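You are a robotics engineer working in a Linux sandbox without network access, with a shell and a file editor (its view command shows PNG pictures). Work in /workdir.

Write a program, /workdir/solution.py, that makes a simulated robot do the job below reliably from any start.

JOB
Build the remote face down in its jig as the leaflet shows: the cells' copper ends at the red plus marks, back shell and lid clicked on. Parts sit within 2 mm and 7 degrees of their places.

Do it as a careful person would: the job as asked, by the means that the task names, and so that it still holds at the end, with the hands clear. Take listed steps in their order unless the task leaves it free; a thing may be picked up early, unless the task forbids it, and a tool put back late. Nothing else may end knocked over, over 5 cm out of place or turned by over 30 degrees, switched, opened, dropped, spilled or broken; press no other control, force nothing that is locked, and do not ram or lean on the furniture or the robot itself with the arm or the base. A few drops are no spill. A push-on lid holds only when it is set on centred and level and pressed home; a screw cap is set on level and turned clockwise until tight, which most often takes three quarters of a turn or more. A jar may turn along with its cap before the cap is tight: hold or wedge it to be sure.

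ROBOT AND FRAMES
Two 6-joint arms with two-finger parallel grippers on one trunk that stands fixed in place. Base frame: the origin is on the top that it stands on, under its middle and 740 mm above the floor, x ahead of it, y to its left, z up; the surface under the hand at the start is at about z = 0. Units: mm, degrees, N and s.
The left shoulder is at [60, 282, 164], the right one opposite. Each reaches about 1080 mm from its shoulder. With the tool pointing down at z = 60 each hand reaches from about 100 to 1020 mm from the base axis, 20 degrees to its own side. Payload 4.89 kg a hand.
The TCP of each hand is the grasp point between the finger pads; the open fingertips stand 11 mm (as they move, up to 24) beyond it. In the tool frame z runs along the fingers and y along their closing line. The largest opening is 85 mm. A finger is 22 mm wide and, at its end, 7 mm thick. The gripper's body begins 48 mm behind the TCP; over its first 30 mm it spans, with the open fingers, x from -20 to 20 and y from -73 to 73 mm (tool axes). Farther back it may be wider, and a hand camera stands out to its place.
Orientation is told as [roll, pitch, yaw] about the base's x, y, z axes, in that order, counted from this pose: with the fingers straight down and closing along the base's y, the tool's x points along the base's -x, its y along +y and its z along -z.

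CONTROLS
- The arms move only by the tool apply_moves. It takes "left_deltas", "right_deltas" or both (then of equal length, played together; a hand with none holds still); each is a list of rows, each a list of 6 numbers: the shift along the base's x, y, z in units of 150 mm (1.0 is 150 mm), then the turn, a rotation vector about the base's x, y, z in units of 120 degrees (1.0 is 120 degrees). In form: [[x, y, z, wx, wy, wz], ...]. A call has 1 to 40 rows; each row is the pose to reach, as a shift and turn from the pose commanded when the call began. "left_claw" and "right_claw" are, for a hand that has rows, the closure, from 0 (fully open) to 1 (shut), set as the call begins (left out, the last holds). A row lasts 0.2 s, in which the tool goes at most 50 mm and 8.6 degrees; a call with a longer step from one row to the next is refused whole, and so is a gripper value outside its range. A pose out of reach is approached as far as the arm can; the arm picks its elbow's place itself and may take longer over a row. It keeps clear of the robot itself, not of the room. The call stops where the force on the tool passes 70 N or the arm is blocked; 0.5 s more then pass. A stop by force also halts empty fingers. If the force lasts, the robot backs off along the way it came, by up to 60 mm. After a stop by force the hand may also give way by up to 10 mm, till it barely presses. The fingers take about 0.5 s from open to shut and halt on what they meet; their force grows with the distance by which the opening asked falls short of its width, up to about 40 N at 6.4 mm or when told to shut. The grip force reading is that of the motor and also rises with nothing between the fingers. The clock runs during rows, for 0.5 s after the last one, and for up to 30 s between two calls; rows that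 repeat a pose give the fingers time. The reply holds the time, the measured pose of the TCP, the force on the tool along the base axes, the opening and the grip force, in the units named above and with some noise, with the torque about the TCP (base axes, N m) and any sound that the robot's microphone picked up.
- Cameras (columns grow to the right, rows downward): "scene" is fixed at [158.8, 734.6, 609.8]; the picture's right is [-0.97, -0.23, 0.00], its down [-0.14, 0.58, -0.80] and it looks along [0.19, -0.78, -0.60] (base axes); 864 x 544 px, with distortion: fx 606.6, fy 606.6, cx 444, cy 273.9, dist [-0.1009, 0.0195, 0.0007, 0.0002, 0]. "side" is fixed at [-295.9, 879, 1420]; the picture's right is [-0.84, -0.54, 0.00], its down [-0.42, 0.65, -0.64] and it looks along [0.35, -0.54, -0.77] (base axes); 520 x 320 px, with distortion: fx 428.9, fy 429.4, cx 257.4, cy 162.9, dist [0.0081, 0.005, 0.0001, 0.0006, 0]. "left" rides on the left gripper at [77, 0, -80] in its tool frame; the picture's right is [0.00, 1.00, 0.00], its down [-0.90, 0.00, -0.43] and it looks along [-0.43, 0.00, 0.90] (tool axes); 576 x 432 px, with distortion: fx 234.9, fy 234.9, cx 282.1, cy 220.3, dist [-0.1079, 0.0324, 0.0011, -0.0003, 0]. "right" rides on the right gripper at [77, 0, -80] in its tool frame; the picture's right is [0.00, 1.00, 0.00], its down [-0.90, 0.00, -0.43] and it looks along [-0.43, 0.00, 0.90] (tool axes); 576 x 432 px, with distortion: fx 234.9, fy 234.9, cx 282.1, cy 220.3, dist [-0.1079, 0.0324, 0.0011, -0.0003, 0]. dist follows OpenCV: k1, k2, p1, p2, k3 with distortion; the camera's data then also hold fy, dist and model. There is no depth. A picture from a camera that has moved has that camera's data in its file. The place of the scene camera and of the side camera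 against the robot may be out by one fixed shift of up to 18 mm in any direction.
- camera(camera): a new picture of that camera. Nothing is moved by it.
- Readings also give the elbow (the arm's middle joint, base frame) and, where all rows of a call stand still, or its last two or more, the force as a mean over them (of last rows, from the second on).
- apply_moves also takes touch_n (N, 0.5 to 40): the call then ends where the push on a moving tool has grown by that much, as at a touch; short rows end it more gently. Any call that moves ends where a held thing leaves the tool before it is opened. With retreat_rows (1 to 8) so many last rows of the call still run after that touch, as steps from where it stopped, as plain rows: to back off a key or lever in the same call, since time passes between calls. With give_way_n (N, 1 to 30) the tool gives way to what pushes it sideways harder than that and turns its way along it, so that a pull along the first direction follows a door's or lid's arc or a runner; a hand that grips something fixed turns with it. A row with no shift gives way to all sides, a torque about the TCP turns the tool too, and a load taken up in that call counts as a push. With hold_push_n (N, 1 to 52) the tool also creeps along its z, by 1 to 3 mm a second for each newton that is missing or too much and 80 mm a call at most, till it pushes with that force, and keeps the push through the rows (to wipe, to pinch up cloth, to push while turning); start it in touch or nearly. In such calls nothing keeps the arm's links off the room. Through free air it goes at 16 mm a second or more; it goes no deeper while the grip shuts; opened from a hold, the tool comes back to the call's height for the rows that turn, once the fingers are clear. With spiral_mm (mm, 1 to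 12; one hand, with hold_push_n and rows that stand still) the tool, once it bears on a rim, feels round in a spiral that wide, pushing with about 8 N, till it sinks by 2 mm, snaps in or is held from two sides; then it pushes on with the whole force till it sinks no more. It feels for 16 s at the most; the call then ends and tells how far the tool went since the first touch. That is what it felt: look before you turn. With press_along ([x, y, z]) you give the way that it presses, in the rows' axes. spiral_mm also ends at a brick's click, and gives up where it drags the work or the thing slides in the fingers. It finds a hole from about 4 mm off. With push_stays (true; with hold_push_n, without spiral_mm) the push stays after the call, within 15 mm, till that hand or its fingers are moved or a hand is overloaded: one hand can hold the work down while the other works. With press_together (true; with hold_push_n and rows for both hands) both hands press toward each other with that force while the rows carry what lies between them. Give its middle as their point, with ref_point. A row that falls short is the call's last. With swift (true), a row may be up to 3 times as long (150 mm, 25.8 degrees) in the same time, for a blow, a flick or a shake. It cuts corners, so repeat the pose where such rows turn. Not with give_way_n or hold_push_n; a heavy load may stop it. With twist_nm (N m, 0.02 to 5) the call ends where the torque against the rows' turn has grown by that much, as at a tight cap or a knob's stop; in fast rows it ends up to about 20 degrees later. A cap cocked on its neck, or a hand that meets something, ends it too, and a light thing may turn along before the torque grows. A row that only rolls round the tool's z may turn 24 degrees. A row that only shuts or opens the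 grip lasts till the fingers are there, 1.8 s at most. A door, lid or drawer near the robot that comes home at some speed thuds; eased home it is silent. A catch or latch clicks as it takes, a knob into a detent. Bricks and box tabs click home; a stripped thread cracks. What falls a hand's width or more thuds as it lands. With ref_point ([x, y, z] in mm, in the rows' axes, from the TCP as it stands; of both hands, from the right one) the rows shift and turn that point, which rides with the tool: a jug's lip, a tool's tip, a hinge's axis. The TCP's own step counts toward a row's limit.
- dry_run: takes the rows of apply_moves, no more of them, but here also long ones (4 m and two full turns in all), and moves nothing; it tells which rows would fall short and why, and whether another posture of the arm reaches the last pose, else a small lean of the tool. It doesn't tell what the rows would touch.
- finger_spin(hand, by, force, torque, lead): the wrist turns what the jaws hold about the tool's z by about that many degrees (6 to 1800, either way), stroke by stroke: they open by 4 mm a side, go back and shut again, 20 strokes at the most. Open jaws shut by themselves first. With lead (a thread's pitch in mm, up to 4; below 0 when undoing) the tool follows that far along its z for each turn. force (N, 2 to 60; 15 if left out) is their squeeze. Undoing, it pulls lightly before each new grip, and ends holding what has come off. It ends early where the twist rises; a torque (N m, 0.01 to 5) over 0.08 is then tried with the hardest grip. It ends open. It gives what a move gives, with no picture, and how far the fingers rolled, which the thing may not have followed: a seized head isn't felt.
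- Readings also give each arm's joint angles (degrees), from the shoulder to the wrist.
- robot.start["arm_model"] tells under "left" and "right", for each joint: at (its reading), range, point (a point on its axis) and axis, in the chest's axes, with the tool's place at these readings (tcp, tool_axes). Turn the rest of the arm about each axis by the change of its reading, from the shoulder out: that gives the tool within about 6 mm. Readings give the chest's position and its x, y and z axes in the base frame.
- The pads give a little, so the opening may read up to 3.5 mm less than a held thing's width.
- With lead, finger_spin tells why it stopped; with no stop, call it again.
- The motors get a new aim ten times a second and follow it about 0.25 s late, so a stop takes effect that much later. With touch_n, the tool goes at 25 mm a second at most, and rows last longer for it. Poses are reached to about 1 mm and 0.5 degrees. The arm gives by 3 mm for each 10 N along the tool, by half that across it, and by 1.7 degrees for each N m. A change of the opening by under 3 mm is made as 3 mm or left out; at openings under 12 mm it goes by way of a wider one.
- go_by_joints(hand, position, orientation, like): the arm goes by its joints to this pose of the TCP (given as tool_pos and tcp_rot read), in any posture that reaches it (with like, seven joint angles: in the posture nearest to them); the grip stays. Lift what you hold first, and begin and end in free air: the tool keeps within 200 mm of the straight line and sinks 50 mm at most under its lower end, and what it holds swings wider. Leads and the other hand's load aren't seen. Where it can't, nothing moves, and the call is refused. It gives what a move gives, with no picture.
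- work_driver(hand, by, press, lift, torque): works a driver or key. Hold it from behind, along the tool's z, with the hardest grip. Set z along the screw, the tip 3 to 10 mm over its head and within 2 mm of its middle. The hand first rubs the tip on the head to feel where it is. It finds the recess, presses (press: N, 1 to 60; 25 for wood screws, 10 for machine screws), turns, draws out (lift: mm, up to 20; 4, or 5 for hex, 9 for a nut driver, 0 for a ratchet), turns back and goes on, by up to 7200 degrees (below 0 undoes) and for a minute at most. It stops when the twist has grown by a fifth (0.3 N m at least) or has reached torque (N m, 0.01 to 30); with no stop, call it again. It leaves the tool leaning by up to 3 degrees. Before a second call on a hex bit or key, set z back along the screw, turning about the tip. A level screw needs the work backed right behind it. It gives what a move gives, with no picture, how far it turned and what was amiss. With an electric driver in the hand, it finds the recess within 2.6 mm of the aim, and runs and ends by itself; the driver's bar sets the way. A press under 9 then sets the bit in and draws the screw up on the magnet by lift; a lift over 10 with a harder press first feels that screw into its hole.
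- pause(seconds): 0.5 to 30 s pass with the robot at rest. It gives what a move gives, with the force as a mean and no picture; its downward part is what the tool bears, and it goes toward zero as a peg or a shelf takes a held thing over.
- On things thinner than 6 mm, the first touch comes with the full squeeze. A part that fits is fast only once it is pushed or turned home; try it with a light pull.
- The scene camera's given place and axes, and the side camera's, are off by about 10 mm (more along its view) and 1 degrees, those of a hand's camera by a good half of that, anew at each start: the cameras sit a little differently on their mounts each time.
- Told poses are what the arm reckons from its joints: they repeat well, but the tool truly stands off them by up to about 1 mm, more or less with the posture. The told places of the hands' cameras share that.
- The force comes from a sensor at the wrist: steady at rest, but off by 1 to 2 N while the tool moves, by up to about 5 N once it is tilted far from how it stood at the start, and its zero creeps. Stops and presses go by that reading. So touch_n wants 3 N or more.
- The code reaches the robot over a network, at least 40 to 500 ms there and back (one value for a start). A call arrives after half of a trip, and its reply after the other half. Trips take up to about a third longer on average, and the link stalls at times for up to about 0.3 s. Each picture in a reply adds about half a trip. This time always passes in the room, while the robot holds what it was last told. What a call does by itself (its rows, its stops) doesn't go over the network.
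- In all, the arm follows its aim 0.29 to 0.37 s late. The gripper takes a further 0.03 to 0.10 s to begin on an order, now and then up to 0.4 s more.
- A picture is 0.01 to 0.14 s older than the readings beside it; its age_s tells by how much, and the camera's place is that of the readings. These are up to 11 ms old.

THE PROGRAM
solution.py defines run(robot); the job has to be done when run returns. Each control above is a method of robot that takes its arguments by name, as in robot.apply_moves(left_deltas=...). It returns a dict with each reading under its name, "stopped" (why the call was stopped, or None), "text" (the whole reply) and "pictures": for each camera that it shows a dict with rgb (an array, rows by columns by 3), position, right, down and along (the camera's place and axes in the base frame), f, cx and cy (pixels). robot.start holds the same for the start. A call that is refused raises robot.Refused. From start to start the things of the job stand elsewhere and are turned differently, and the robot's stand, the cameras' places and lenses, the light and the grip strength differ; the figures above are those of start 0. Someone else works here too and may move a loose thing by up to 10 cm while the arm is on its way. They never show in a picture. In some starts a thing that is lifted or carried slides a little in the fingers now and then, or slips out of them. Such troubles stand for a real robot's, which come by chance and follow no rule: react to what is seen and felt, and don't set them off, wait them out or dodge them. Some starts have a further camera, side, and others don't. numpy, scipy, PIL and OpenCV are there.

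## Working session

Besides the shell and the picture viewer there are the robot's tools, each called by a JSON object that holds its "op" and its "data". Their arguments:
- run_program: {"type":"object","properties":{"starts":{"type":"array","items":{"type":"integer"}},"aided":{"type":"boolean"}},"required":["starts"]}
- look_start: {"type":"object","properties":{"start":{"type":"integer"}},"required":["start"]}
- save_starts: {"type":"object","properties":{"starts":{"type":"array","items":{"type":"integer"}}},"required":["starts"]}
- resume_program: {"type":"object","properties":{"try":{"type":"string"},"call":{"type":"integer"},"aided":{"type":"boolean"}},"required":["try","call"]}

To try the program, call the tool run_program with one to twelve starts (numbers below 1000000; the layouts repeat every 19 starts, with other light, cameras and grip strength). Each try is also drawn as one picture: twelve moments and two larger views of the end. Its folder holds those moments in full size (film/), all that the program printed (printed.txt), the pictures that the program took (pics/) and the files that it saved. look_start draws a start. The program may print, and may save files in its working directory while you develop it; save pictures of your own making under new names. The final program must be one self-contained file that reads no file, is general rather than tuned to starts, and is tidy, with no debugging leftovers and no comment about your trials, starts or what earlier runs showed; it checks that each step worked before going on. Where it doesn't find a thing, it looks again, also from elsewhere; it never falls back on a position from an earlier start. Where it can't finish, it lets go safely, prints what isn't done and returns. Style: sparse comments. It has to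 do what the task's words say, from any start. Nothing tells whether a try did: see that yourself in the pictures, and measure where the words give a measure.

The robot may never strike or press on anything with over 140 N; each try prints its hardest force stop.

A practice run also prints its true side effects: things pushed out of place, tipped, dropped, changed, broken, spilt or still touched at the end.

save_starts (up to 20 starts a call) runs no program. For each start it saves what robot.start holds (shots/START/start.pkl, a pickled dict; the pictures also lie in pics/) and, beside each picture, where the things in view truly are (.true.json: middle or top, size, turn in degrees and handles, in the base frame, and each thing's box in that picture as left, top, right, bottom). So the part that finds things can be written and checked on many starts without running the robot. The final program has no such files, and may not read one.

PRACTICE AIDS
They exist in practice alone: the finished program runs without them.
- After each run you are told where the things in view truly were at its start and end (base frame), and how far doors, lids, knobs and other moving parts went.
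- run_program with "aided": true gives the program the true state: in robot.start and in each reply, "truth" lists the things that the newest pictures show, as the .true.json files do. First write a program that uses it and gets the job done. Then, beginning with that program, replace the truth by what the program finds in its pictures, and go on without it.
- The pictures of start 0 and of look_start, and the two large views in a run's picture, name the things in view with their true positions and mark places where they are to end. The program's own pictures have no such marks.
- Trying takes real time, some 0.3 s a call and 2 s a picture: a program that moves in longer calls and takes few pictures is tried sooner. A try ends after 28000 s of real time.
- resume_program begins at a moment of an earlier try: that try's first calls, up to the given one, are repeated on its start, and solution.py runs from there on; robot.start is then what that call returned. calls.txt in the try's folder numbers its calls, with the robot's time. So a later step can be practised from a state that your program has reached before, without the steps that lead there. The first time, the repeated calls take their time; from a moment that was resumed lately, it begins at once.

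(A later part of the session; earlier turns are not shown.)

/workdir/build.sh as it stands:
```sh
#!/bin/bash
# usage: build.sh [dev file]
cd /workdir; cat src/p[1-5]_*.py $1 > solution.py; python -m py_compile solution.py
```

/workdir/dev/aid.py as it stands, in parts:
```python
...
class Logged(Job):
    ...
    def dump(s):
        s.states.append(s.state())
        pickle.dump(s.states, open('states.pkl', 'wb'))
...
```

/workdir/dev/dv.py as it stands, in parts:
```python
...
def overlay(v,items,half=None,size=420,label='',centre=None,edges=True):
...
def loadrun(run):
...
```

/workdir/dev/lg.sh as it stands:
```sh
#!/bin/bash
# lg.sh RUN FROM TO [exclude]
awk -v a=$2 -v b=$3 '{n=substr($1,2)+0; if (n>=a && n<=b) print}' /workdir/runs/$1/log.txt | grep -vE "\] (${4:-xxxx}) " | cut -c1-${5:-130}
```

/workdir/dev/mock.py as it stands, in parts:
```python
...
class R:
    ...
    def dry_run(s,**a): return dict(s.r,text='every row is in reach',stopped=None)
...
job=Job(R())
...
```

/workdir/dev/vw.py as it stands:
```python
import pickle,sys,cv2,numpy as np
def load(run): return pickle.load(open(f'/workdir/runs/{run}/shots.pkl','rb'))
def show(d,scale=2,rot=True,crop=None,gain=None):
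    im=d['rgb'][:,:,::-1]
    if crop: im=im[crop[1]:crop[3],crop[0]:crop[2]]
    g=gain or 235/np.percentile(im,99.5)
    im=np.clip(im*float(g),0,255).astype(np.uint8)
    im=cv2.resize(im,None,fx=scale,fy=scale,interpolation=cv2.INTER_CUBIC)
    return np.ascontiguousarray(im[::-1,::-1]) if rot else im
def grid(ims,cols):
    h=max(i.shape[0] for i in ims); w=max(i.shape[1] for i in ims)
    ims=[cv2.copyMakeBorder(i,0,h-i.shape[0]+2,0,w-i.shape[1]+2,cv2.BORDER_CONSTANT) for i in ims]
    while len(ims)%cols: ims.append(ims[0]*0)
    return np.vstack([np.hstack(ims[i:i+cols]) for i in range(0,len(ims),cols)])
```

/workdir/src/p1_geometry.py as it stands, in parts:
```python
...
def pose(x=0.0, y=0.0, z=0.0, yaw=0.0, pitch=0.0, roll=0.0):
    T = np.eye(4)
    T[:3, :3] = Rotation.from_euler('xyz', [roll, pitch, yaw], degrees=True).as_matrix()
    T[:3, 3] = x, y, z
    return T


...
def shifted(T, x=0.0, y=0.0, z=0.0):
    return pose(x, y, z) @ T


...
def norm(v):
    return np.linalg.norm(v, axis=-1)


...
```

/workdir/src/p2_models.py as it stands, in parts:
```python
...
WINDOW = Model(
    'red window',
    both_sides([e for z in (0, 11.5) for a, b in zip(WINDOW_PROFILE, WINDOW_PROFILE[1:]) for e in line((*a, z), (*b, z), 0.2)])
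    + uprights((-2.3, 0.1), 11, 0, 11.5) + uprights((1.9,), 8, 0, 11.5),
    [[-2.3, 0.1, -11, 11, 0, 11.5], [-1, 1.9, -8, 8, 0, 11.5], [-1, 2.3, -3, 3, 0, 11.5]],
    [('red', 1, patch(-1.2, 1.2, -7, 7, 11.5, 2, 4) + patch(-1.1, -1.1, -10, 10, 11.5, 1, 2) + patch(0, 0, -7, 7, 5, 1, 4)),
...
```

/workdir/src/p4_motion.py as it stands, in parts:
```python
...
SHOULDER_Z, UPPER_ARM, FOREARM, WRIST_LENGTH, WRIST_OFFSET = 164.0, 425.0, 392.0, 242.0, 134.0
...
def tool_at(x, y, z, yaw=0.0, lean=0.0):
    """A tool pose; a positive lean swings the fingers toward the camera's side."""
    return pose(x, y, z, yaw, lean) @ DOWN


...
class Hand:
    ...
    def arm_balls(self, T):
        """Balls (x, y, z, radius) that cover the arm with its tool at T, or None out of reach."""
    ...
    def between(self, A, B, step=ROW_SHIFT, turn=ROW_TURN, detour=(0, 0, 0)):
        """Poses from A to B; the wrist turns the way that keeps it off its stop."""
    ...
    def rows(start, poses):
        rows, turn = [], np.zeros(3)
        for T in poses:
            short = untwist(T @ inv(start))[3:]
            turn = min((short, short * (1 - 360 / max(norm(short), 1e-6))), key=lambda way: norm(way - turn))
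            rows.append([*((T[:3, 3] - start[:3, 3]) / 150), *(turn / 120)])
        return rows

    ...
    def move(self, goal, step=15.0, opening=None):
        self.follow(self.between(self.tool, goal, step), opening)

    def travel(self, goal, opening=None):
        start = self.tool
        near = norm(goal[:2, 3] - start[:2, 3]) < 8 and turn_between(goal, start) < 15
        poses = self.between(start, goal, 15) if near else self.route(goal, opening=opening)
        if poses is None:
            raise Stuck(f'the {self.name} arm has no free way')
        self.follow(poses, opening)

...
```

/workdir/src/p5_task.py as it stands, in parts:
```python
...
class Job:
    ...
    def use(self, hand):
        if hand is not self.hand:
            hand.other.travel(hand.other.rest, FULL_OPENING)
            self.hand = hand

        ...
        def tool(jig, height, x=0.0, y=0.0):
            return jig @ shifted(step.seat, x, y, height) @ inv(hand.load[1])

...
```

```bash
cd /workdir; dev/lg.sh 017_start23 132 232 "joint|jig|spot" 120 | uniq | head -64
```

```text
[134]   true pressed [278.0, -14.0, 11.0] -90.00 0
[134] pressed [ 0.4   0.29 -0.13  0.17 -0.65 -0.15] 0.77
[134] == red window (wall 656s, robot 219s)
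[137]   true aside [392.0, 256.0, 6.0] 151.00 0
[137] seen 1.85 <390.5 258.0 -4.0 r-1.0 p-1.2 y150.0>
[137] part <391.9 256.4 -0.1 r0.0 p-0.1 y150.8> 1
[140]   true hover [392.0, 256.0, 6.0] 151.00 0
[140] seen 1.80 <392.6 258.1 -2.8 r0.5 p-1.4 y150.8>
[140] part <392.0 256.4 -0.1 r0.0 p-0.2 y150.9> 2
[143] grip [-0.27 -0.13 -0.2   0.3  -0.1   0.13] 4.50 30.4 [-0.8  0.4  0.5]
[144] STOP stopped in row 7 (right hand): the held thing left the tool; the commanded pose is now the measured one
[144] TROUBLE stopped in row 7 (right hand): the held thing left the tool; the commanded pose is now the measured one
[145]   true trouble [400.0, 254.0, 11.0] 163.00 90
[150]   true aside [400.0, 254.0, 11.0] 163.00 90
[150] seen 1.01 <398.2 256.5 -6.1 r0.0 p-3.2 y-167.0>
[150] part <403.0 252.1 8.0 r0.0 p-0.0 y11.3> 1
[153]   true hover [400.0, 254.0, 11.0] 163.00 90
[153] seen 1.03 <400.6 255.3 0.0 r2.7 p7.0 y-178.3>
[153] part <400.8 250.8 8.0 r0.0 p0.0 y179.5> 1
[157]   true hover [400.0, 254.0, 11.0] 163.00 90
[157] seen 1.43 <401.6 248.2 -6.2 r2.3 p0.4 y-3.3>
[157] part <401.5 251.1 -0.0 r0.0 p-0.0 y-3.6> 1
[161]   true hover [400.0, 254.0, 11.0] 163.00 90
[161] seen 1.24 <400.3 256.9 -1.2 r3.5 p-1.3 y170.4>
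[161] part <400.7 255.0 3.7 r-17.6 p-0.7 y171.0> 2
[165]   true hover [400.0, 254.0, 11.0] 163.00 90
[165] seen 1.32 <401.2 253.1 -10.0 r-23.6 p2.9 y166.8>
[165] part <402.0 258.2 4.6 r-43.1 p3.3 y166.4> 3
[168]   true hover [400.0, 254.0, 11.0] 163.00 90
[168] seen 1.08 <403.5 263.5 4.8 r-49.6 p2.1 y167.8>
[168] part <402.7 261.2 12.9 r53.5 p-1.9 y-15.1> 4
[172]   true hover [400.0, 254.0, 11.0] 163.00 90
[172] seen 1.58 <403.3 266.3 -0.2 r-0.4 p0.4 y165.2>
[172] part <403.2 266.3 -0.0 r-0.0 p0.0 y165.1> 1
[172] TROUBLE it does not stay in one place
[173]   true trouble [400.0, 254.0, 11.0] 163.00 90
[178]   true aside [400.0, 254.0, 11.0] 163.00 90
[178] seen 1.13 <406.2 248.2 -7.0 r1.9 p0.4 y9.0>
[178] part <399.8 253.5 -0.0 r0.0 p-0.0 y-161.8> 1
[181]   true hover [400.0, 254.0, 11.0] 163.00 90
[181] seen 1.18 <402.1 251.2 1.0 r4.8 p0.4 y-0.6>
[181] part <402.3 249.9 0.0 r-0.0 p0.1 y-2.6> 1
[184]   true hover [400.0, 254.0, 11.0] 163.00 90
[184] seen 1.19 <400.1 257.6 -1.4 r-2.6 p0.2 y169.8>
[184] part <400.1 256.4 -0.0 r-0.0 p0.1 y169.9> 1
[188]   true hover [400.0, 254.0, 11.0] 163.00 90
[188] seen 1.48 <399.9 247.9 -4.9 r-1.3 p1.3 y168.2>
[188] part <401.0 254.3 5.4 r5.4 p-0.6 y-11.0> 2
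[192]   true hover [400.0, 254.0, 11.0] 163.00 90
[192] seen 1.57 <400.3 254.1 3.3 r3.2 p-1.0 y166.8>
[192] part <400.3 253.5 3.7 r-0.4 p-0.4 y167.0> 3
[196]   true hover [400.0, 254.0, 11.0] 163.00 90
[196] seen 1.41 <399.5 247.9 -4.6 r-0.6 p2.0 y167.8>
[196] part <400.3 254.2 4.0 r-10.0 p-1.7 y166.7> 4
[199] grip [ 0.15  0.08  0.19 -0.1  -0.22  0.12] 4.50 30.6 [-0.6  0.   1.1]
[201] held [-6.89 -0.25 -1.68  0.25 13.46  0.06] 0.49 4.50
[203] held [-0.17 -0.15 -0.02 -0.18  0.19 -0.17] 0.49 4.50
[205] down 4.45 [-0.39  0.06  7.93  0.19 -0.    0.22] [0.1 0.5 0.8]
[206] down 4.45 [ 0.36  0.76  7.54  0.19 -0.1   0.2 ] [-1.5 -0.9  5.7]
[208] held [0.13 0.23 0.01 0.05 0.05 0.87] 0.37 4.50
[210] down 4.41 [ 0.47  0.27  8.    0.06  0.09 -0.11] [-0.5  0.   0.6]
[211] down 4.41 [ 0.26  1.12  7.82  0.16  0.09 -0.11] [ 0.1 -0.7  3.1]
[213] held [ 0.41  0.08  0.11 -0.09 -0.23 -0.  ] 0.43 4.50
[215] down 4.18 [-0.89 -0.1   7.56 -0.13  0.11  0.22] [ 0.2 -0.1  0.5]
```

```bash
cd /workdir; for s in 23 25 26 29; do echo "-- $s"; grep -B2 -A2 -E "STOP" runs/017_start$s/log.txt | grep -vE "TROUBLE|^--|seen|joint| part " | sed 's/stopped in //; s/the commanded.*//' | cut -c1-100 | head -28; done
```

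```text
-- 23
[91] held [ 0.63 -0.01  0.29  0.07  0.46 -0.29] 0.47 28.00
[91] jig [-0.2  -0.   -0.07 -0.03 -0.06 -0.05] 0.75
[92] STOP row 2 (right hand): the held thing left the tool; 
[93]   true trouble [278.0, -54.0, 12.0] -90.00 0
[143] grip [-0.27 -0.13 -0.2   0.3  -0.1   0.13] 4.50 30.4 [-0.8  0.4  0.5]
[144] STOP row 7 (right hand): the held thing left the tool; 
[145]   true trouble [400.0, 254.0, 11.0] 163.00 90
-- 25
[117] grip [ 0.61  0.25 -0.62  0.3  -0.   -0.31] 38.10 20.4 [ 0.  -0.4  0.5]
[119] held [-0.62  0.05  0.77 -0.16  0.3  -0.02] 0.76 38.10
[120] STOP row 16 (right hand): the held thing left the tool; 
[121]   true trouble [232.0, -14.0, 14.0] -90.00 0
[148] grip [ 0.15  0.13  0.12 -0.1  -0.5   0.02] 4.50 34.6 [-0.1  0.3  0.4]
[150] held [-0.31  0.08 -0.01 -0.03 -0.22  0.01] 0.68 4.50
[151] STOP row 7 (right hand): the held thing left the tool; 
[152]   true trouble [388.0, 48.0, 2.0] 170.00 90
[335] grip [ 0.09 -0.3  -0.1  -0.2  -0.2  -0.28] 50.40 37.1 [-0.2 -0.5  0.2]
[337] held [ 0.12 -0.29 -0.16  0.16 -0.18  0.13] 0.68 50.40
[338] STOP row 10 (right hand): the held thing left the tool; 
[339]   true trouble [370.0, -358.0, 8.0] 110.00 7
[350] grip [-0.24  0.65  0.19 -0.08  0.07  0.1 ] 50.40 37.4 [-1.4  0.3  0. ]
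[352] held [-0.27  0.63  0.37  0.11 -0.    0.45] 0.77 50.40
[353] STOP row 15 (right hand): the held thing left the tool; 
[354]   true trouble [291.0, -157.0, 11.0] -166.00 12
-- 26
[296] grip [-0.46  0.26 -0.42 -0.   -0.1  -0.06] 9.90 27.3 [-0.3 -0.7  0.3]
[298] held [-0.27 -0.    0.12  0.01  0.06  0.48] 0.70 9.90
[299] STOP row 12 (left hand): the held thing left the tool; 
[300]   true trouble [263.0, -161.0, 5.0] -17.00 93
[310] touched on the way down 1.47
[311] grip [ 0.48  0.27 -1.87 -0.2  -0.3  -0.19] 9.60 29.6 [-0.8 -3.8  0.7]
[312] STOP row 3 (left hand): the held thing left the tool; 
[313]   true trouble [264.0, -161.0, 5.0] -17.00 101
[324] touched on the way down 1.85
[325] STOP row 2 (right hand): the held thing left the tool; 
[325] grip [-0.86  1.44 -6.45 -0.2  -0.1   0.09] 3.80 0.0 [-0.1 -0.2  2.1]
[338]   true trouble [265.0, -162.0, 5.0] -16.00 104
[340] STOP row 4 (right hand): the held thing left the tool; 
[343]   true aside [265.0, -162.0, 5.0] -16.00 101
[349] touched on the way down 1.72
[350] STOP row 1 (right hand): the force on the tool passed its limit at 70 N (the readings are from
[350] KEY stops so far 1, the hardest at 70 N
[350] grip [ 0.16 -0.03 -1.72 -0.1  -0.3  -0.02] 9.90 0.1 [0.3 0.2 0.2]
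[380]   true trouble [266.0, -162.0, 5.0] -16.00 109
[381] KEY stops so far 1, the hardest at 70 N
[382] STOP row 4 (right hand): the held thing left the tool; 
[382] KEY stops so far 1, the hardest at 70 N
[384] KEY stops so far 1, the hardest at 70 N
[391] KEY stops so far 1, the hardest at 70 N
[391] touched on the way down 1.30
[392] STOP row 2 (right hand): the held thing left the tool; 
[392] KEY stops so far 1, the hardest at 70 N
[392] grip [ 0.32 -1.35 -6.    0.5  -0.   -0.04] 3.80 0.1 [ 0.4 -0.7  3.3]
-- 29
[150] grip [ 0.21 -0.06 -0.13 -0.4   0.2  -0.35] 4.30 40.6 [0.  0.4 0.7]
[151] STOP row 7 (left hand): the held thing left the tool; 
[152]   true trouble [183.0, -29.0, 2.0] -15.00 90
```

```bash
cd /workdir; f() { dev/lg.sh 017_start$1 $2 $3 "joint|jig|spot|seen" 120 | uniq; echo; }; f 20 196 216; f 24 150 186; f 19 178 212 | grep -v held; f 19 255 282
```

```text
[198]   true aside [486.0, -363.0, 5.0] 11.00 0
[198] part <485.6 -362.8 -0.0 r-0.0 p-0.1 y10.7> 1
[201]   true hover [486.0, -363.0, 5.0] 11.00 0
[201] part <485.5 -362.7 -0.5 r0.6 p1.4 y11.1> 2
[204] STOP stopped in row 2 (right hand): the force on the tool passed its limit at 70 N (the readings are from after th
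[204] KEY stops so far 1, the hardest at 70 N
[204] grip [-0.41  0.9  -3.68 -0.1   0.   -0.08] 0.00 28.2 [-0.6  0.3  5.8]
[204] TROUBLE the fingers did not get it
[205]   true trouble [485.0, -364.0, 5.0] 11.00 0
[206] KEY stops so far 1, the hardest at 70 N
[207] KEY stops so far 1, the hardest at 70 N
[209] KEY stops so far 1, the hardest at 70 N
[210]   true aside [479.0, -365.0, 2.0] -169.00 90
[210] part <473.3 -366.6 1.5 r-59.5 p90.0 y-48.6> 1
[212] KEY stops so far 1, the hardest at 70 N
[213]   true hover [479.0, -365.0, 2.0] -169.00 90
[213] part <474.3 -365.8 2.3 r-157.4 p79.7 y-148.2> 2
[214] KEY stops so far 1, the hardest at 70 N
[215] KEY stops so far 1, the hardest at 70 N
[215] touched on the way down 1.00
[216] KEY stops so far 1, the hardest at 70 N
[216] grip [-0.11 -0.42  0.5   0.3  -0.3   0.36] 30.00 18.1 [-1.3  0.6  2.9]

[152]   true aside [284.0, 304.0, 22.0] -120.00 0
[152] part <283.6 305.0 17.0 r0.1 p-0.0 y-120.1> 1
[155]   true hover [284.0, 304.0, 22.0] -120.00 0
[155] part <283.6 305.0 17.1 r-0.0 p0.0 y-120.1> 2
[158] grip [-0.35  0.82 -0.55  0.4   0.4  -0.23] 12.00 37.3 [-0.4 -0.1  0.3]
[160] held [-0.27  0.4   0.08 -0.28  0.    0.22] 0.68 12.00
[162] held [ 0.5  -0.29 -0.91 -0.23  0.3   0.45] 0.51 12.00
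[164] down 0.00 [-0.37 -0.08  1.68  0.15 -0.2   0.25] [-1.  -0.7  5. ]
[169] press 8 True 1.83 [0.1 0.2 1.4]
[172]   true pressed [277.0, 56.0, 23.0] -89.00 2
[172] pressed [ 0.03 -0.63  1.98 -0.58  1.57  1.05] 0.71
[172] TROUBLE it does not sit in its place
[173]   true trouble [277.0, 56.0, 23.0] -89.00 2
[178]   true aside [277.0, 56.0, 23.0] -89.00 2
[178] part <277.1 57.4 17.5 r-0.2 p0.5 y-88.4> 1
[181]   true hover [277.0, 56.0, 23.0] -89.00 2
[181] part <277.5 57.3 18.2 r0.0 p1.4 y-88.9> 2
[184] grip [ 0.59  0.19 -0.38  0.2   0.1   0.43] 12.00 37.0 [-0.5  0.3  0.3]
[186] held [ 1.11 -0.04  0.28 -0.23 -1.86 -0.08] 0.52 12.00

[180] grip [-0.35 -0.16  0.07  0.2  -0.   -0.2 ] 50.50 33.8 [ 0.4  0.  -0.3]
[186] down 0.00 [-0.31  0.19  3.84 -0.   -0.65 -0.07] [-0.1 -0.2  1.4]
[187] down 0.00 [-0.74  0.89  3.07 -0.   -0.15 -0.07] [-1.  -1.5  4.2]
[191] down 0.00 [ 1.06  1.09  4.36  0.4  -0.59  0.05] [ 0.  -0.2  2.3]
[192] down 0.00 [1.   0.49 3.12 0.2  0.21 0.15] [0.1 0.  3.6]
[196] down 0.00 [-0.71  0.05  5.9  -0.12 -0.21  0.01] [ 0.3 -0.2  1.3]
[197] down 0.00 [-0.72  0.25  5.49 -0.12 -0.41  0.01] [ 0.  -0.1  2.5]
[201] down 0.00 [ 0.69  0.76  4.95 -0.12 -0.42 -0.04] [0.  0.  1.4]
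[202] down 0.00 [ 0.55  0.75  4.76  0.28 -0.32 -0.05] [ 0.1 -0.8  3.3]
[206] down 0.00 [-0.05 -0.34  5.24  0.2  -0.18 -0.06] [ 0.  -0.7  1.5]
[207] down 0.00 [ 0.11 -0.63  4.84  0.2  -0.08 -0.16] [ 0.1 -0.3  2.4]
[207] TROUBLE it does not go in
[208]   true trouble [277.0, -45.0, 27.0] -90.00 2

[255] down 0.00 [-0.08  0.19  0.16  0.11  0.07 -0.11] [ 0.2 -0.8  1.8]
[260] press 8 True -0.51 [-0.3 -0.3  1.7]
[263]   true pressed [278.0, 23.0, 26.0] 90.00 0
[263] pressed [ 0.29  0.29  0.07  0.04  0.03 -0.05] 0.61
[263] == cell (wall 1606s, robot 436s)
[264] marks 0.91 0.00
[267] KEY left hand out of reach, approached as far as the arm can row 22 (row 22: the arm would meet the other arm; sho
[267] TROUBLE the left arm fell short
[268]   true trouble [226.0, -416.0, 19.0] -83.00 9
[272] KEY left hand out of reach, approached as far as the arm can row 1 (row 1: the arm would meet the other arm; short
[272] TROUBLE the left arm fell short
[273]   true trouble [226.0, -416.0, 19.0] -83.00 9
[279]   true aside [226.0, -416.0, 19.0] -83.00 9
[279] part <226.0 -416.1 18.9 r0.0 p-0.0 y-84.3> 1
```

```bash
cd /workdir; dev/lg.sh 017_start19 180 232 "joint|spot|seen" 120 | uniq | grep -vE "down .*\] .*xx"; cd dev; cat > t30.py <<'E'
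from dv import *
V,D=loadrun('017_start19'); ims=[]
for v in V:
    if (v.step==5 and v.tag in('over','trouble','pressed')) or (v.step in(3,4) and v.tag=='pressed'):
        J=D['jig'][v.hand.name]
        ims.append(overlay(v,[(WINDOW,J@pose(74,0,11))],70,370,f"{v.s['call']} {v.tag}",edges=False))
cv2.imwrite('../tmp/a.png',grid(ims[:12],4))
E
python t30.py
```

```text
[180] grip [-0.35 -0.16  0.07  0.2  -0.   -0.2 ] 50.50 33.8 [ 0.4  0.  -0.3]
[182] held [ 0.11 -0.23  0.26 -0.1  -0.5   0.  ] 0.70 50.50
[184] held [ 0.06 -0.03 -0.13 -0.17  0.05  0.01] 0.67 50.50
[184] jig [-0.07 -0.24  0.1  -0.02 -0.02  0.21] 0.72
[186] down 0.00 [-0.31  0.19  3.84 -0.   -0.65 -0.07] [-0.1 -0.2  1.4]
[187] down 0.00 [-0.74  0.89  3.07 -0.   -0.15 -0.07] [-1.  -1.5  4.2]
[189] held [-0.08  0.01 -0.61 -0.2   0.64 -0.12] 0.59 50.50
[189] jig [-0.05 -0.28  0.09 -0.02 -0.02  0.1 ] 0.78
[191] down 0.00 [ 1.06  1.09  4.36  0.4  -0.59  0.05] [ 0.  -0.2  2.3]
[192] down 0.00 [1.   0.49 3.12 0.2  0.21 0.15] [0.1 0.  3.6]
[194] held [-0.09 -0.08 -0.04 -0.21  0.33  0.02] 0.51 50.50
[194] jig [ 0.05 -0.39  0.12 -0.01 -0.03  0.11] 0.75
[196] down 0.00 [-0.71  0.05  5.9  -0.12 -0.21  0.01] [ 0.3 -0.2  1.3]
[197] down 0.00 [-0.72  0.25  5.49 -0.12 -0.41  0.01] [ 0.  -0.1  2.5]
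[199] held [-0.07 -0.02  0.11 -0.01  0.1   0.  ] 0.56 50.50
[199] jig [-0.02 -0.19  0.04 -0.02 -0.02  0.17] 0.75
[201] down 0.00 [ 0.69  0.76  4.95 -0.12 -0.42 -0.04] [0.  0.  1.4]
[202] down 0.00 [ 0.55  0.75  4.76  0.28 -0.32 -0.05] [ 0.1 -0.8  3.3]
[204] held [-0.12 -0.12 -0.04 -0.28  0.74  0.06] 0.57 50.50
[204] jig [ 0.07 -0.21  0.02 -0.02  0.    0.1 ] 0.79
[206] down 0.00 [-0.05 -0.34  5.24  0.2  -0.18 -0.06] [ 0.  -0.7  1.5]
[207] down 0.00 [ 0.11 -0.63  4.84  0.2  -0.08 -0.16] [ 0.1 -0.3  2.4]
[207] TROUBLE it does not go in
[208]   true trouble [277.0, -45.0, 27.0] -90.00 2
[211] held [-0.    0.05 -0.28  0.05  0.27 -0.13] 0.54 50.50
[211] jig [-0.11 -0.24 -0.07 -0.02  0.02  0.18] 0.76
[213] down 0.00 [-0.4   0.23  3.05 -0.14  0.33  0.39] [ 0.3 -0.3  1.4]
[214] down 0.00 [-0.09  0.34  2.77 -0.35  0.53  0.4 ] [ 0.1 -1.2  3.6]
[216] held [ 0.18 -0.04 -0.13 -0.15  0.04  0.03] 0.55 50.50
[216] jig [ 0.37 -0.57 -0.1  -0.01  0.01  0.21] 0.71
[218] down 0.00 [ 0.7   0.58  2.95 -0.21  0.81  0.24] [ 0.  -0.1  1.6]
[219] down 0.00 [ 0.75  0.43  2.66 -0.31  0.91  0.35] [ 0.  -0.2  3.2]
[221] held [-0.89 -0.09  0.51  0.04  0.58  0.1 ] 0.65 50.50
[221] jig [-0.08 -0.36 -0.04 -0.02 -0.    0.17] 0.75
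[223] down 0.00 [-1.05  0.36  5.38 -0.26 -0.56  0.07] [-0.1 -0.6  0.5]
[224] down 0.00 [-0.5   0.86  2.66 -0.06  0.24 -0.04] [-0.3 -1.1  4.7]
[226] held [-0.27  0.02  0.05  0.16  0.76  0.02] 0.67 50.50
[226] jig [-0.05 -0.48 -0.06 -0.02 -0.01  0.1 ] 0.76
[228] down 0.00 [-0.27  0.74  1.96 -0.1   0.39 -0.01] [ 0.  -1.3  6.4]
```

View /workdir/tmp/a.png

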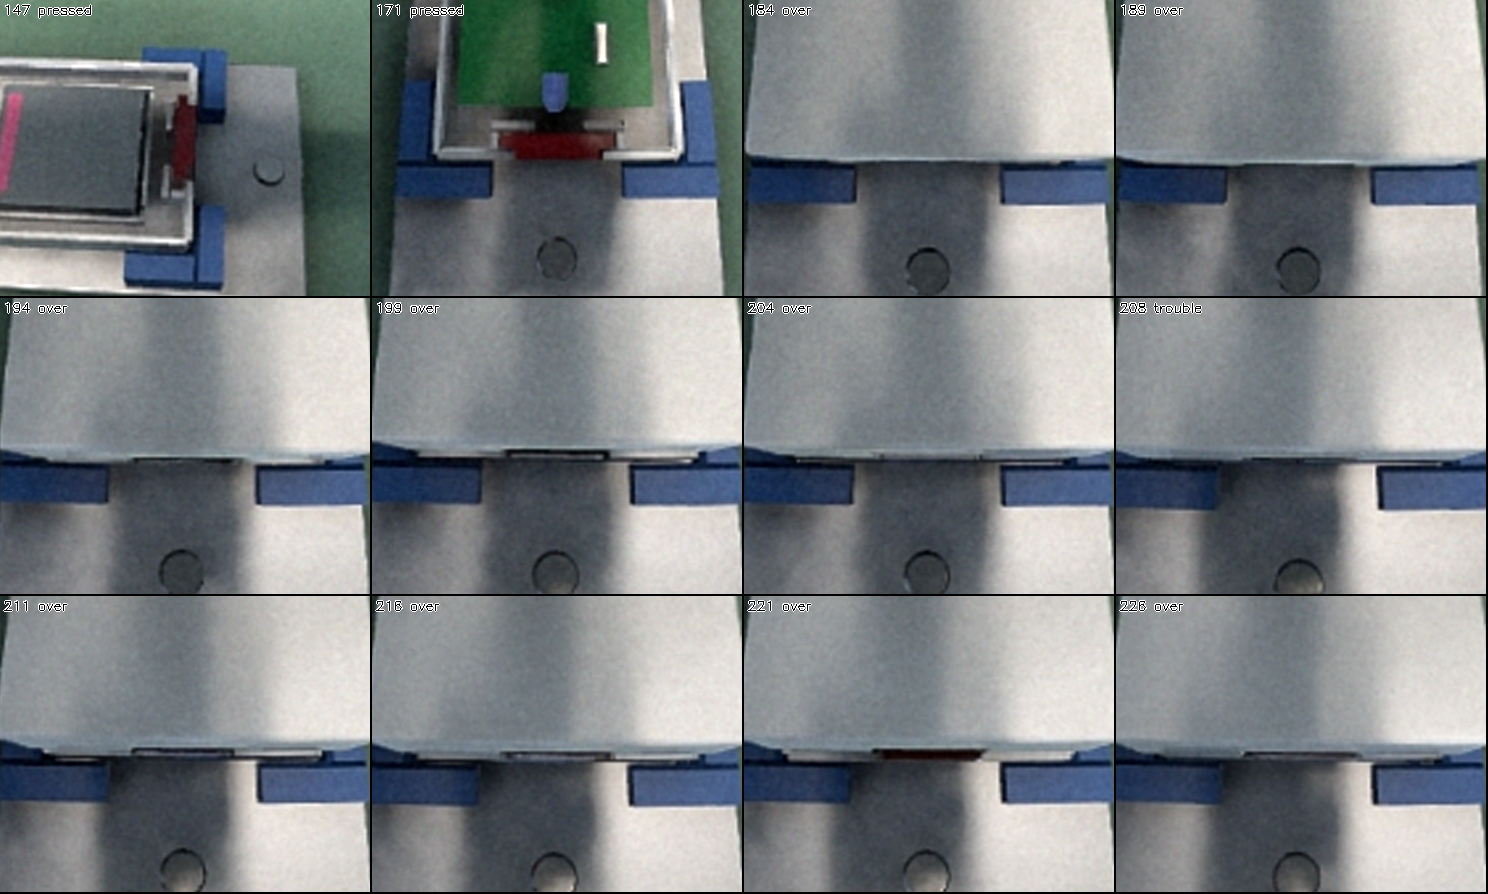

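```bash
cd /workdir; for s in 20 24 25 26 29; do awk '/== back shell/{f=1} /== contact/{f=0} f' runs/017_start$s/log.txt | grep -E "\] (down|press )" | uniq | cut -c1-70 | sed "s/^/$s /"; done; echo; grep -hE "\] (down|==)" runs/017*/log.txt | uniq | tr -d '[]' | awk '/==/{n=$3$4} / down /{if ($6-$3>1.0 && n!="backshell") print n,$0}' | cut -c1-80 | grep -v "redwindow.* 7\.\|redwindow.* 8\." | head -30; echo;  dev/lg.sh 017_start26 232 258 "joint|jig|spot|seen" 120 | uniq
```

```text
20 [185] down 0.00 [ 0.4   0.73  1.04  0.29  0.06 -0.02] [-0.8  0.7  5.6]
20 [190] press 8 True 1.80 [-0.6  1.1  1.5]
20 [192] press 25 True 0.50 [-1.3  0.9  2.3]
24 [213] down 0.00 [-0.18  0.65  1.3  -0.1   0.27  0.09] [-1.  -0.2  3.4]
24 [218] press 8 True 1.54 [-0.2 -0.3  1.2]
24 [220] press 25 True 1.54 [-1.1 -1.5  3.3]
24 [222] press 40 True 0.34 [-1.2 -1.2  3.6]
25 [230] down 0.00 [0.3  0.45 5.45 0.02 0.09 0.11] [-0.1 -0.3  0.8]
25 [231] down 0.00 [ 0.4  -0.05  5.35  0.02  0.09  0.11] [-1.7 -0.3  3.2]
25 [235] down 0.00 [ 0.58  0.29  1.45 -0.16 -0.11  0.05] [-0.8 -0.3  1. ]
25 [240] press 8 True 1.73 [-0.2 -0.1  1.7]
25 [242] press 25 True 1.73 [-0.6  0.4  2.7]
25 [244] press 40 True 0.53 [-0.3 -0.4  4.4]
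26 [186] down 0.00 [-0.08 -0.14  3.93  0.14 -0.43 -0.06] [0.4 0.  1.5]
26 [187] down 0.00 [-0.18 -0.04  4.13  0.14 -0.43 -0.06] [0.  0.4 1.9]
26 [191] down 0.00 [ 1.78  0.47  3.79  0.06 -0.48 -0.02] [0.2 0.5 2.2]
26 [192] down 0.00 [ 2.58  0.76  3.09  0.06 -0.48  0.08] [-0.2 -1.   4. ]
26 [196] down 0.00 [-0.95 -0.14  1.35 -0.03  0.28 -0.13] [-0.8 -1.2  6.9]
26 [201] press 8 True 1.55 [-0.2  0.6  2. ]
26 [203] press 25 True 0.45 [-0.1 -0.2  3.5]
29 [232] down 0.00 [-0.54  0.53  1.41  0.12  0.41 -0.13] [-0.1 -2.   5.5]
29 [237] press 8 True 1.66 [ 1.  -0.6  1.6]
29 [239] press 25 True 1.56 [0.1 0.2 2.8]
29 [241] press 40 True 0.46 [ 0.9 -0.3  4.1]

redwindow 139 down 0.00  0.07  0.61  2.6  -0.05 -0.01  0.23  0.3 -0.8 -0.5
batterylid 341 down 0.00 -0.37 -0.63  1.02 -0.19  0.22  0.09 -0.1 -0.4  5. 
redwindow 289 down 4.41  0.17  0.23  9.37 -0.16 -0.12 -0.11 -0.6  0.9  1.1
redwindow 290 down 4.41  0.8   0.28  9.23  0.14 -0.19 -0.09 -1.4 -0.3  4. 
redwindow 294 down 4.20 -0.16  0.51  9.23 -0.1   0.14  0.12 -1.6  1.1  1.3
redwindow 295 down 4.20  0.83  0.71  9.11  0.11 -0.04  0.17 -1.4 -0.6  4.2
redwindow 299 down 4.41 -0.87 -0.81  9.51  0.05 -0.07  0.26 -1.8  0.8  1.4
redwindow 300 down 4.41 -0.68  0.09  9.41  0.05 -0.07  0.16 -1.3 -0.8  4. 
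redwindow 304 down 4.41 -0.02  0.32  9.31  0.12  0.06 -0.21 -0.4  0.7  1.5
redwindow 305 down 4.41  0.49 -0.03  9.52  0.02  0.06 -0.21 -1.4 -0.5  4.2
redwindow 309 down 4.64 -0.45 -0.99  9.45  0.09 -0.2   0.07 -1.   1.1  1. 
redwindow 310 down 4.64  0.3  -1.19  9.44  0.1  -0.29  0.09 -1.3 -0.7  3.9
redwindow 317 down 4.63  0.14 -0.24  9.59 -0.21 -0.11 -0.23 -0.3  0.6  1.7
redwindow 318 down 4.63 -0.43  1.29  9.43  0.08  0.01 -0.11 -1.  -1.1  5.9
redwindow 322 down 4.58 0.61 0.34 9.39 0.11 0.06 0.02 -0.5  0.2  0.5
redwindow 323 down 4.58  1.64  0.7   9.3   0.23 -0.22  0.05 -0.3 -0.1  2.7
redwindow 327 down 4.66 -0.51  0.55  9.75  0.05  0.22  0.24 -0.1 -0.5  0.1
redwindow 328 down 4.66 -0.06  1.11  9.56  0.17 -0.06  0.06  0.8 -0.7  3.1
redwindow 332 down 5.16 -0.6   0.98  9.85 -0.07 -0.04 -0.14 0.1 1.  0.4
redwindow 333 down 5.16 -0.2   1.23  9.86  0.03 -0.03 -0.14  0.7 -0.4  2.5
redwindow 337 down 5.16 -0.17 -0.26  9.92  0.2   0.12  0.27 -0.3 -0.1  0.4
redwindow 338 down 5.16 -0.3   0.01  9.87 -0.09  0.    0.15  0.9 -0.7  3.1
redwindow 345 down 5.26 -0.54  0.76 10.32  0.1  -0.08  0.02 -1.1  0.6  2.7
redwindow 346 down 5.26 -0.25  0.8  10.11  0.2  -0.07  0.02 0.2 0.1 3.3
redwindow 350 down 5.45  0.33 -0.08 10.02 -0.16 -0.09 -0.05 -0.5  0.5  1.2
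redwindow 351 down 5.45  0.86  0.2   9.95  0.25 -0.15 -0.02 -0.3 -0.2  3.9
redwindow 355 down 5.30 -0.8   0.1  10.26 -0.23 -0.3   0.16 -1.4  0.2  2.2
redwindow 356 down 5.30 -0.18 -0.77 10.35 -0.16 -0.   -0.11 -1.3 -0.3  4.2
redwindow 360 down 5.83 -0.46  0.07 10.7  -0.18  0.19  0.18 -4.7  0.3  1.5
redwindow 361 down 5.83  0.05 -0.19 10.55  0.13  0.03 -0.16 -5.2 -1.9  4.9

[235]   true aside [218.0, -427.0, 19.0] -95.00 9
[235] part <215.5 -444.9 5.0 r-0.0 p0.0 y-94.0> 1
[238]   true hover [218.0, -427.0, 19.0] -95.00 9
[238] part <216.0 -444.9 5.1 r0.0 p0.1 y-94.1> 2
[240] touched on the way down 9.70
[241] grip [  0.34   0.17 -10.55  -0.16   0.3    0.17] 17.90 41.1 [ 0.1 -1.1 -3.2]
[241] TROUBLE the fingers did not get it
[242]   true trouble [217.0, -426.0, 20.0] -95.00 11
[247]   true aside [217.0, -426.0, 19.0] -95.00 11
[247] part <217.2 -426.3 18.8 r0.0 p0.1 y-95.1> 1
[250]   true hover [217.0, -426.0, 19.0] -95.00 11
[250] part <214.6 -446.4 5.0 r-0.0 p0.1 y-94.4> 2
[253]   true hover [217.0, -426.0, 19.0] -95.00 11
[253] part <214.6 -446.2 5.1 r-0.0 p0.0 y-94.1> 3
[255] touched on the way down 13.23
[256] grip [  0.01   0.22 -14.21   0.04  -0.3    0.15] 17.90 41.2 [-1.2 -1.8 -0.5]
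[256] TROUBLE the fingers did not get it
[257]   true trouble [216.0, -425.0, 20.0] -95.00 11
```

```bash
cd /workdir; grep -h "\] held" runs/017*/log.txt | tr -d '[]' | awk '{m=0; for(i=3;i<=5;i++){a=$i<0?-$i:$i; if(a>m)m=a}; r=$7<0?-$7:$7; if(m>1.6||r>3) print}' | head -12
cat > dev/x4.py <<'E'

def experiment(job):
    rng = np.random.default_rng(int(job.left.tool[0, 3] * 10)); out = []
    for hand in (job.left, job.right):
        hand.move(shifted(hand.tool, z=max(0.0, 340 - hand.tool[2, 3])), 40)
        hand.move(tool_at(380, 250 * hand.side, 340), 40)
    for hand in (job.right, job.left):
        job.use(hand); hand.travel(tool_at(380, 0, 150))
        for k in range(700):
            own = k % 2 == 0; s = hand.side * (1 if own else -1)
            r, az = rng.uniform(110, 240), np.radians(rng.uniform(-75, 40))
            x, y = 60 + r * np.cos(az), s * (420 + r * np.sin(az))
            T = tool_at(x, y, rng.uniform(35, 60), rng.uniform(-180, 180), rng.choice([0, 15, -15, 26, -26, -35, -35, -45]))
            arm = hand.arm_balls(T)
            d = T[:2, 3] - WRIST_LENGTH * T[:2, 2] - hand.base
            if own and norm(d) < 190: continue
            via = shifted(T, 120, 0, 30)
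            poses = hand.between(hand.tool, via, 120, 40) + hand.between(via, T, 40, 40)
            try: t = job.link.robot.dry_run(**{hand.name + '_deltas': hand.rows(hand.tool, poses)})['text']
            except Exception as e: t = 'REF ' + str(e)
            out.append((hand.name, own, T, len(poses), t))
    pickle.dump(dict(out=out, joints=job.link.readings), open('dry.pkl', 'wb'))
E
./build.sh "dev/aid.py dev/x4.py"
```

```text
201 held -6.89 -0.25 -1.68  0.25 13.46  0.06 0.49 4.50
91 held  0.05 -0.08  2.43 -0.14  0.38  0.62 0.80 28.00
95 held -1.77  0.45  0.27  0.14  3.93 -0.44 0.77 28.00
233 held -0.02 -0.12  4.42 -0.31 -0.07 -0.02 0.78 50.40
```

{"op": "run_program", "data": {"starts": [0], "aided": true}}

```text
start 0: the program ran to its end; ended at 296 s after 1053 calls; force stops 0; side effects: none; picture: runs/018_start0/film.png
truly, at the start (base frame, mm): display middle [301.0, 211.0, 19.0], turned -56.0 degrees; key mat middle [258.0, 274.0, 20.0], turned -56.0 degrees; orange power button middle [221.0, 328.0, 21.0], turned -56.0 degrees; red window middle [440.0, 88.0, 6.0], turned -94.0 degrees; circuit board middle [345.0, 280.0, 22.0], turned -56.0 degrees; contact plate middle [140.0, -91.0, 5.0], turned 159.0 degrees; small black cell middle [216.0, -332.0, 19.0], turned -83.0 degrees; small black cell middle [226.0, -416.0, 19.0], turned -83.0 degrees; back shell middle [288.0, -298.0, 19.0], turned -83.0 degrees; battery lid middle [409.0, -425.0, 6.0], turned -156.0 degrees; leaflet middle [613.0, -26.0, 133.0], turned -86.0 degrees; left parts board middle [306.0, 265.0, 9.0], turned -56.0 degrees
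truly, at the end (base frame, mm): display middle [301.0, 211.0, 19.0], turned -56.0 degrees; key mat middle [258.0, 274.0, 20.0], turned -56.0 degrees; orange power button middle [221.0, 328.0, 21.0], turned -56.0 degrees; red window middle [440.0, 88.0, 6.0], turned -94.0 degrees; circuit board middle [345.0, 280.0, 22.0], turned -56.0 degrees; contact plate middle [140.0, -91.0, 5.0], turned 159.0 degrees; small black cell middle [216.0, -332.0, 19.0], turned -83.0 degrees; small black cell middle [226.0, -416.0, 19.0], turned -83.0 degrees; back shell middle [288.0, -298.0, 19.0], turned -83.0 degrees; battery lid middle [409.0, -425.0, 6.0], turned -156.0 degrees; front shell middle [278.0, -45.0, 14.0], turned -90.0 degrees; leaflet middle [613.0, -26.0, 133.0], turned -86.0 degrees; left parts board middle [306.0, 265.0, 9.0], turned -56.0 degrees; right parts board middle [254.0, -348.0, 14.0], turned -83.0 degrees
```

```bash
cd /workdir && ls && cat build.sh && wc -l src/*.py dev/*.py
```

```text
__pycache__
build.sh
dev
pics
runs
shots
solution.py
src
start0
tmp
#!/bin/bash
# usage: build.sh [dev file]
cd /workdir; cat src/p[1-5]_*.py $1 > solution.py; python -m py_compile solution.py
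   129 src/p1_geometry.py
   207 src/p2_models.py
   386 src/p3_vision.py
   273 src/p4_motion.py
   528 src/p5_task.py
    66 dev/aid.py
   121 dev/ba.py
    46 dev/dv.py
    18 dev/e1.py
    34 dev/e2.py
    38 dev/e3.py
    37 dev/e4.py
    44 dev/e5.py
    35 dev/geo0.py
    10 dev/ld.py
    58 dev/lib0.py
    21 dev/m_back.py
    26 dev/m_jig.py
    59 dev/mock.py
     4 dev/res.py
     8 dev/sh.py
     8 dev/sv.py
    14 dev/t1.py
    36 dev/t10.py
    11 dev/t11.py
    14 dev/t12.py
    18 dev/t13.py
     8 dev/t14.py
     5 dev/t15.py
    17 dev/t16.py
     6 dev/t17.py
    13 dev/t18.py
    12 dev/t19.py
    26 dev/t2.py
    12 dev/t20.py
    10 dev/t21.py
     9 dev/t22.py
     8 dev/t23.py
    22 dev/t24.py
     8 dev/t25.py
    19 dev/t26.py
    15 dev/t27.py
    11 dev/t28.py
    20 dev/t29.py
     9 dev/t3.py
     7 dev/t30.py
    49 dev/t4.py
    25 dev/t5.py
    24 dev/t6.py
    19 dev/t7.py
    26 dev/t8.py
    18 dev/t9.py
    14 dev/vw.py
    21 dev/x1.py
    27 dev/x2.py
     6 dev/x3.py
    22 dev/x4.py
  2737 total
```

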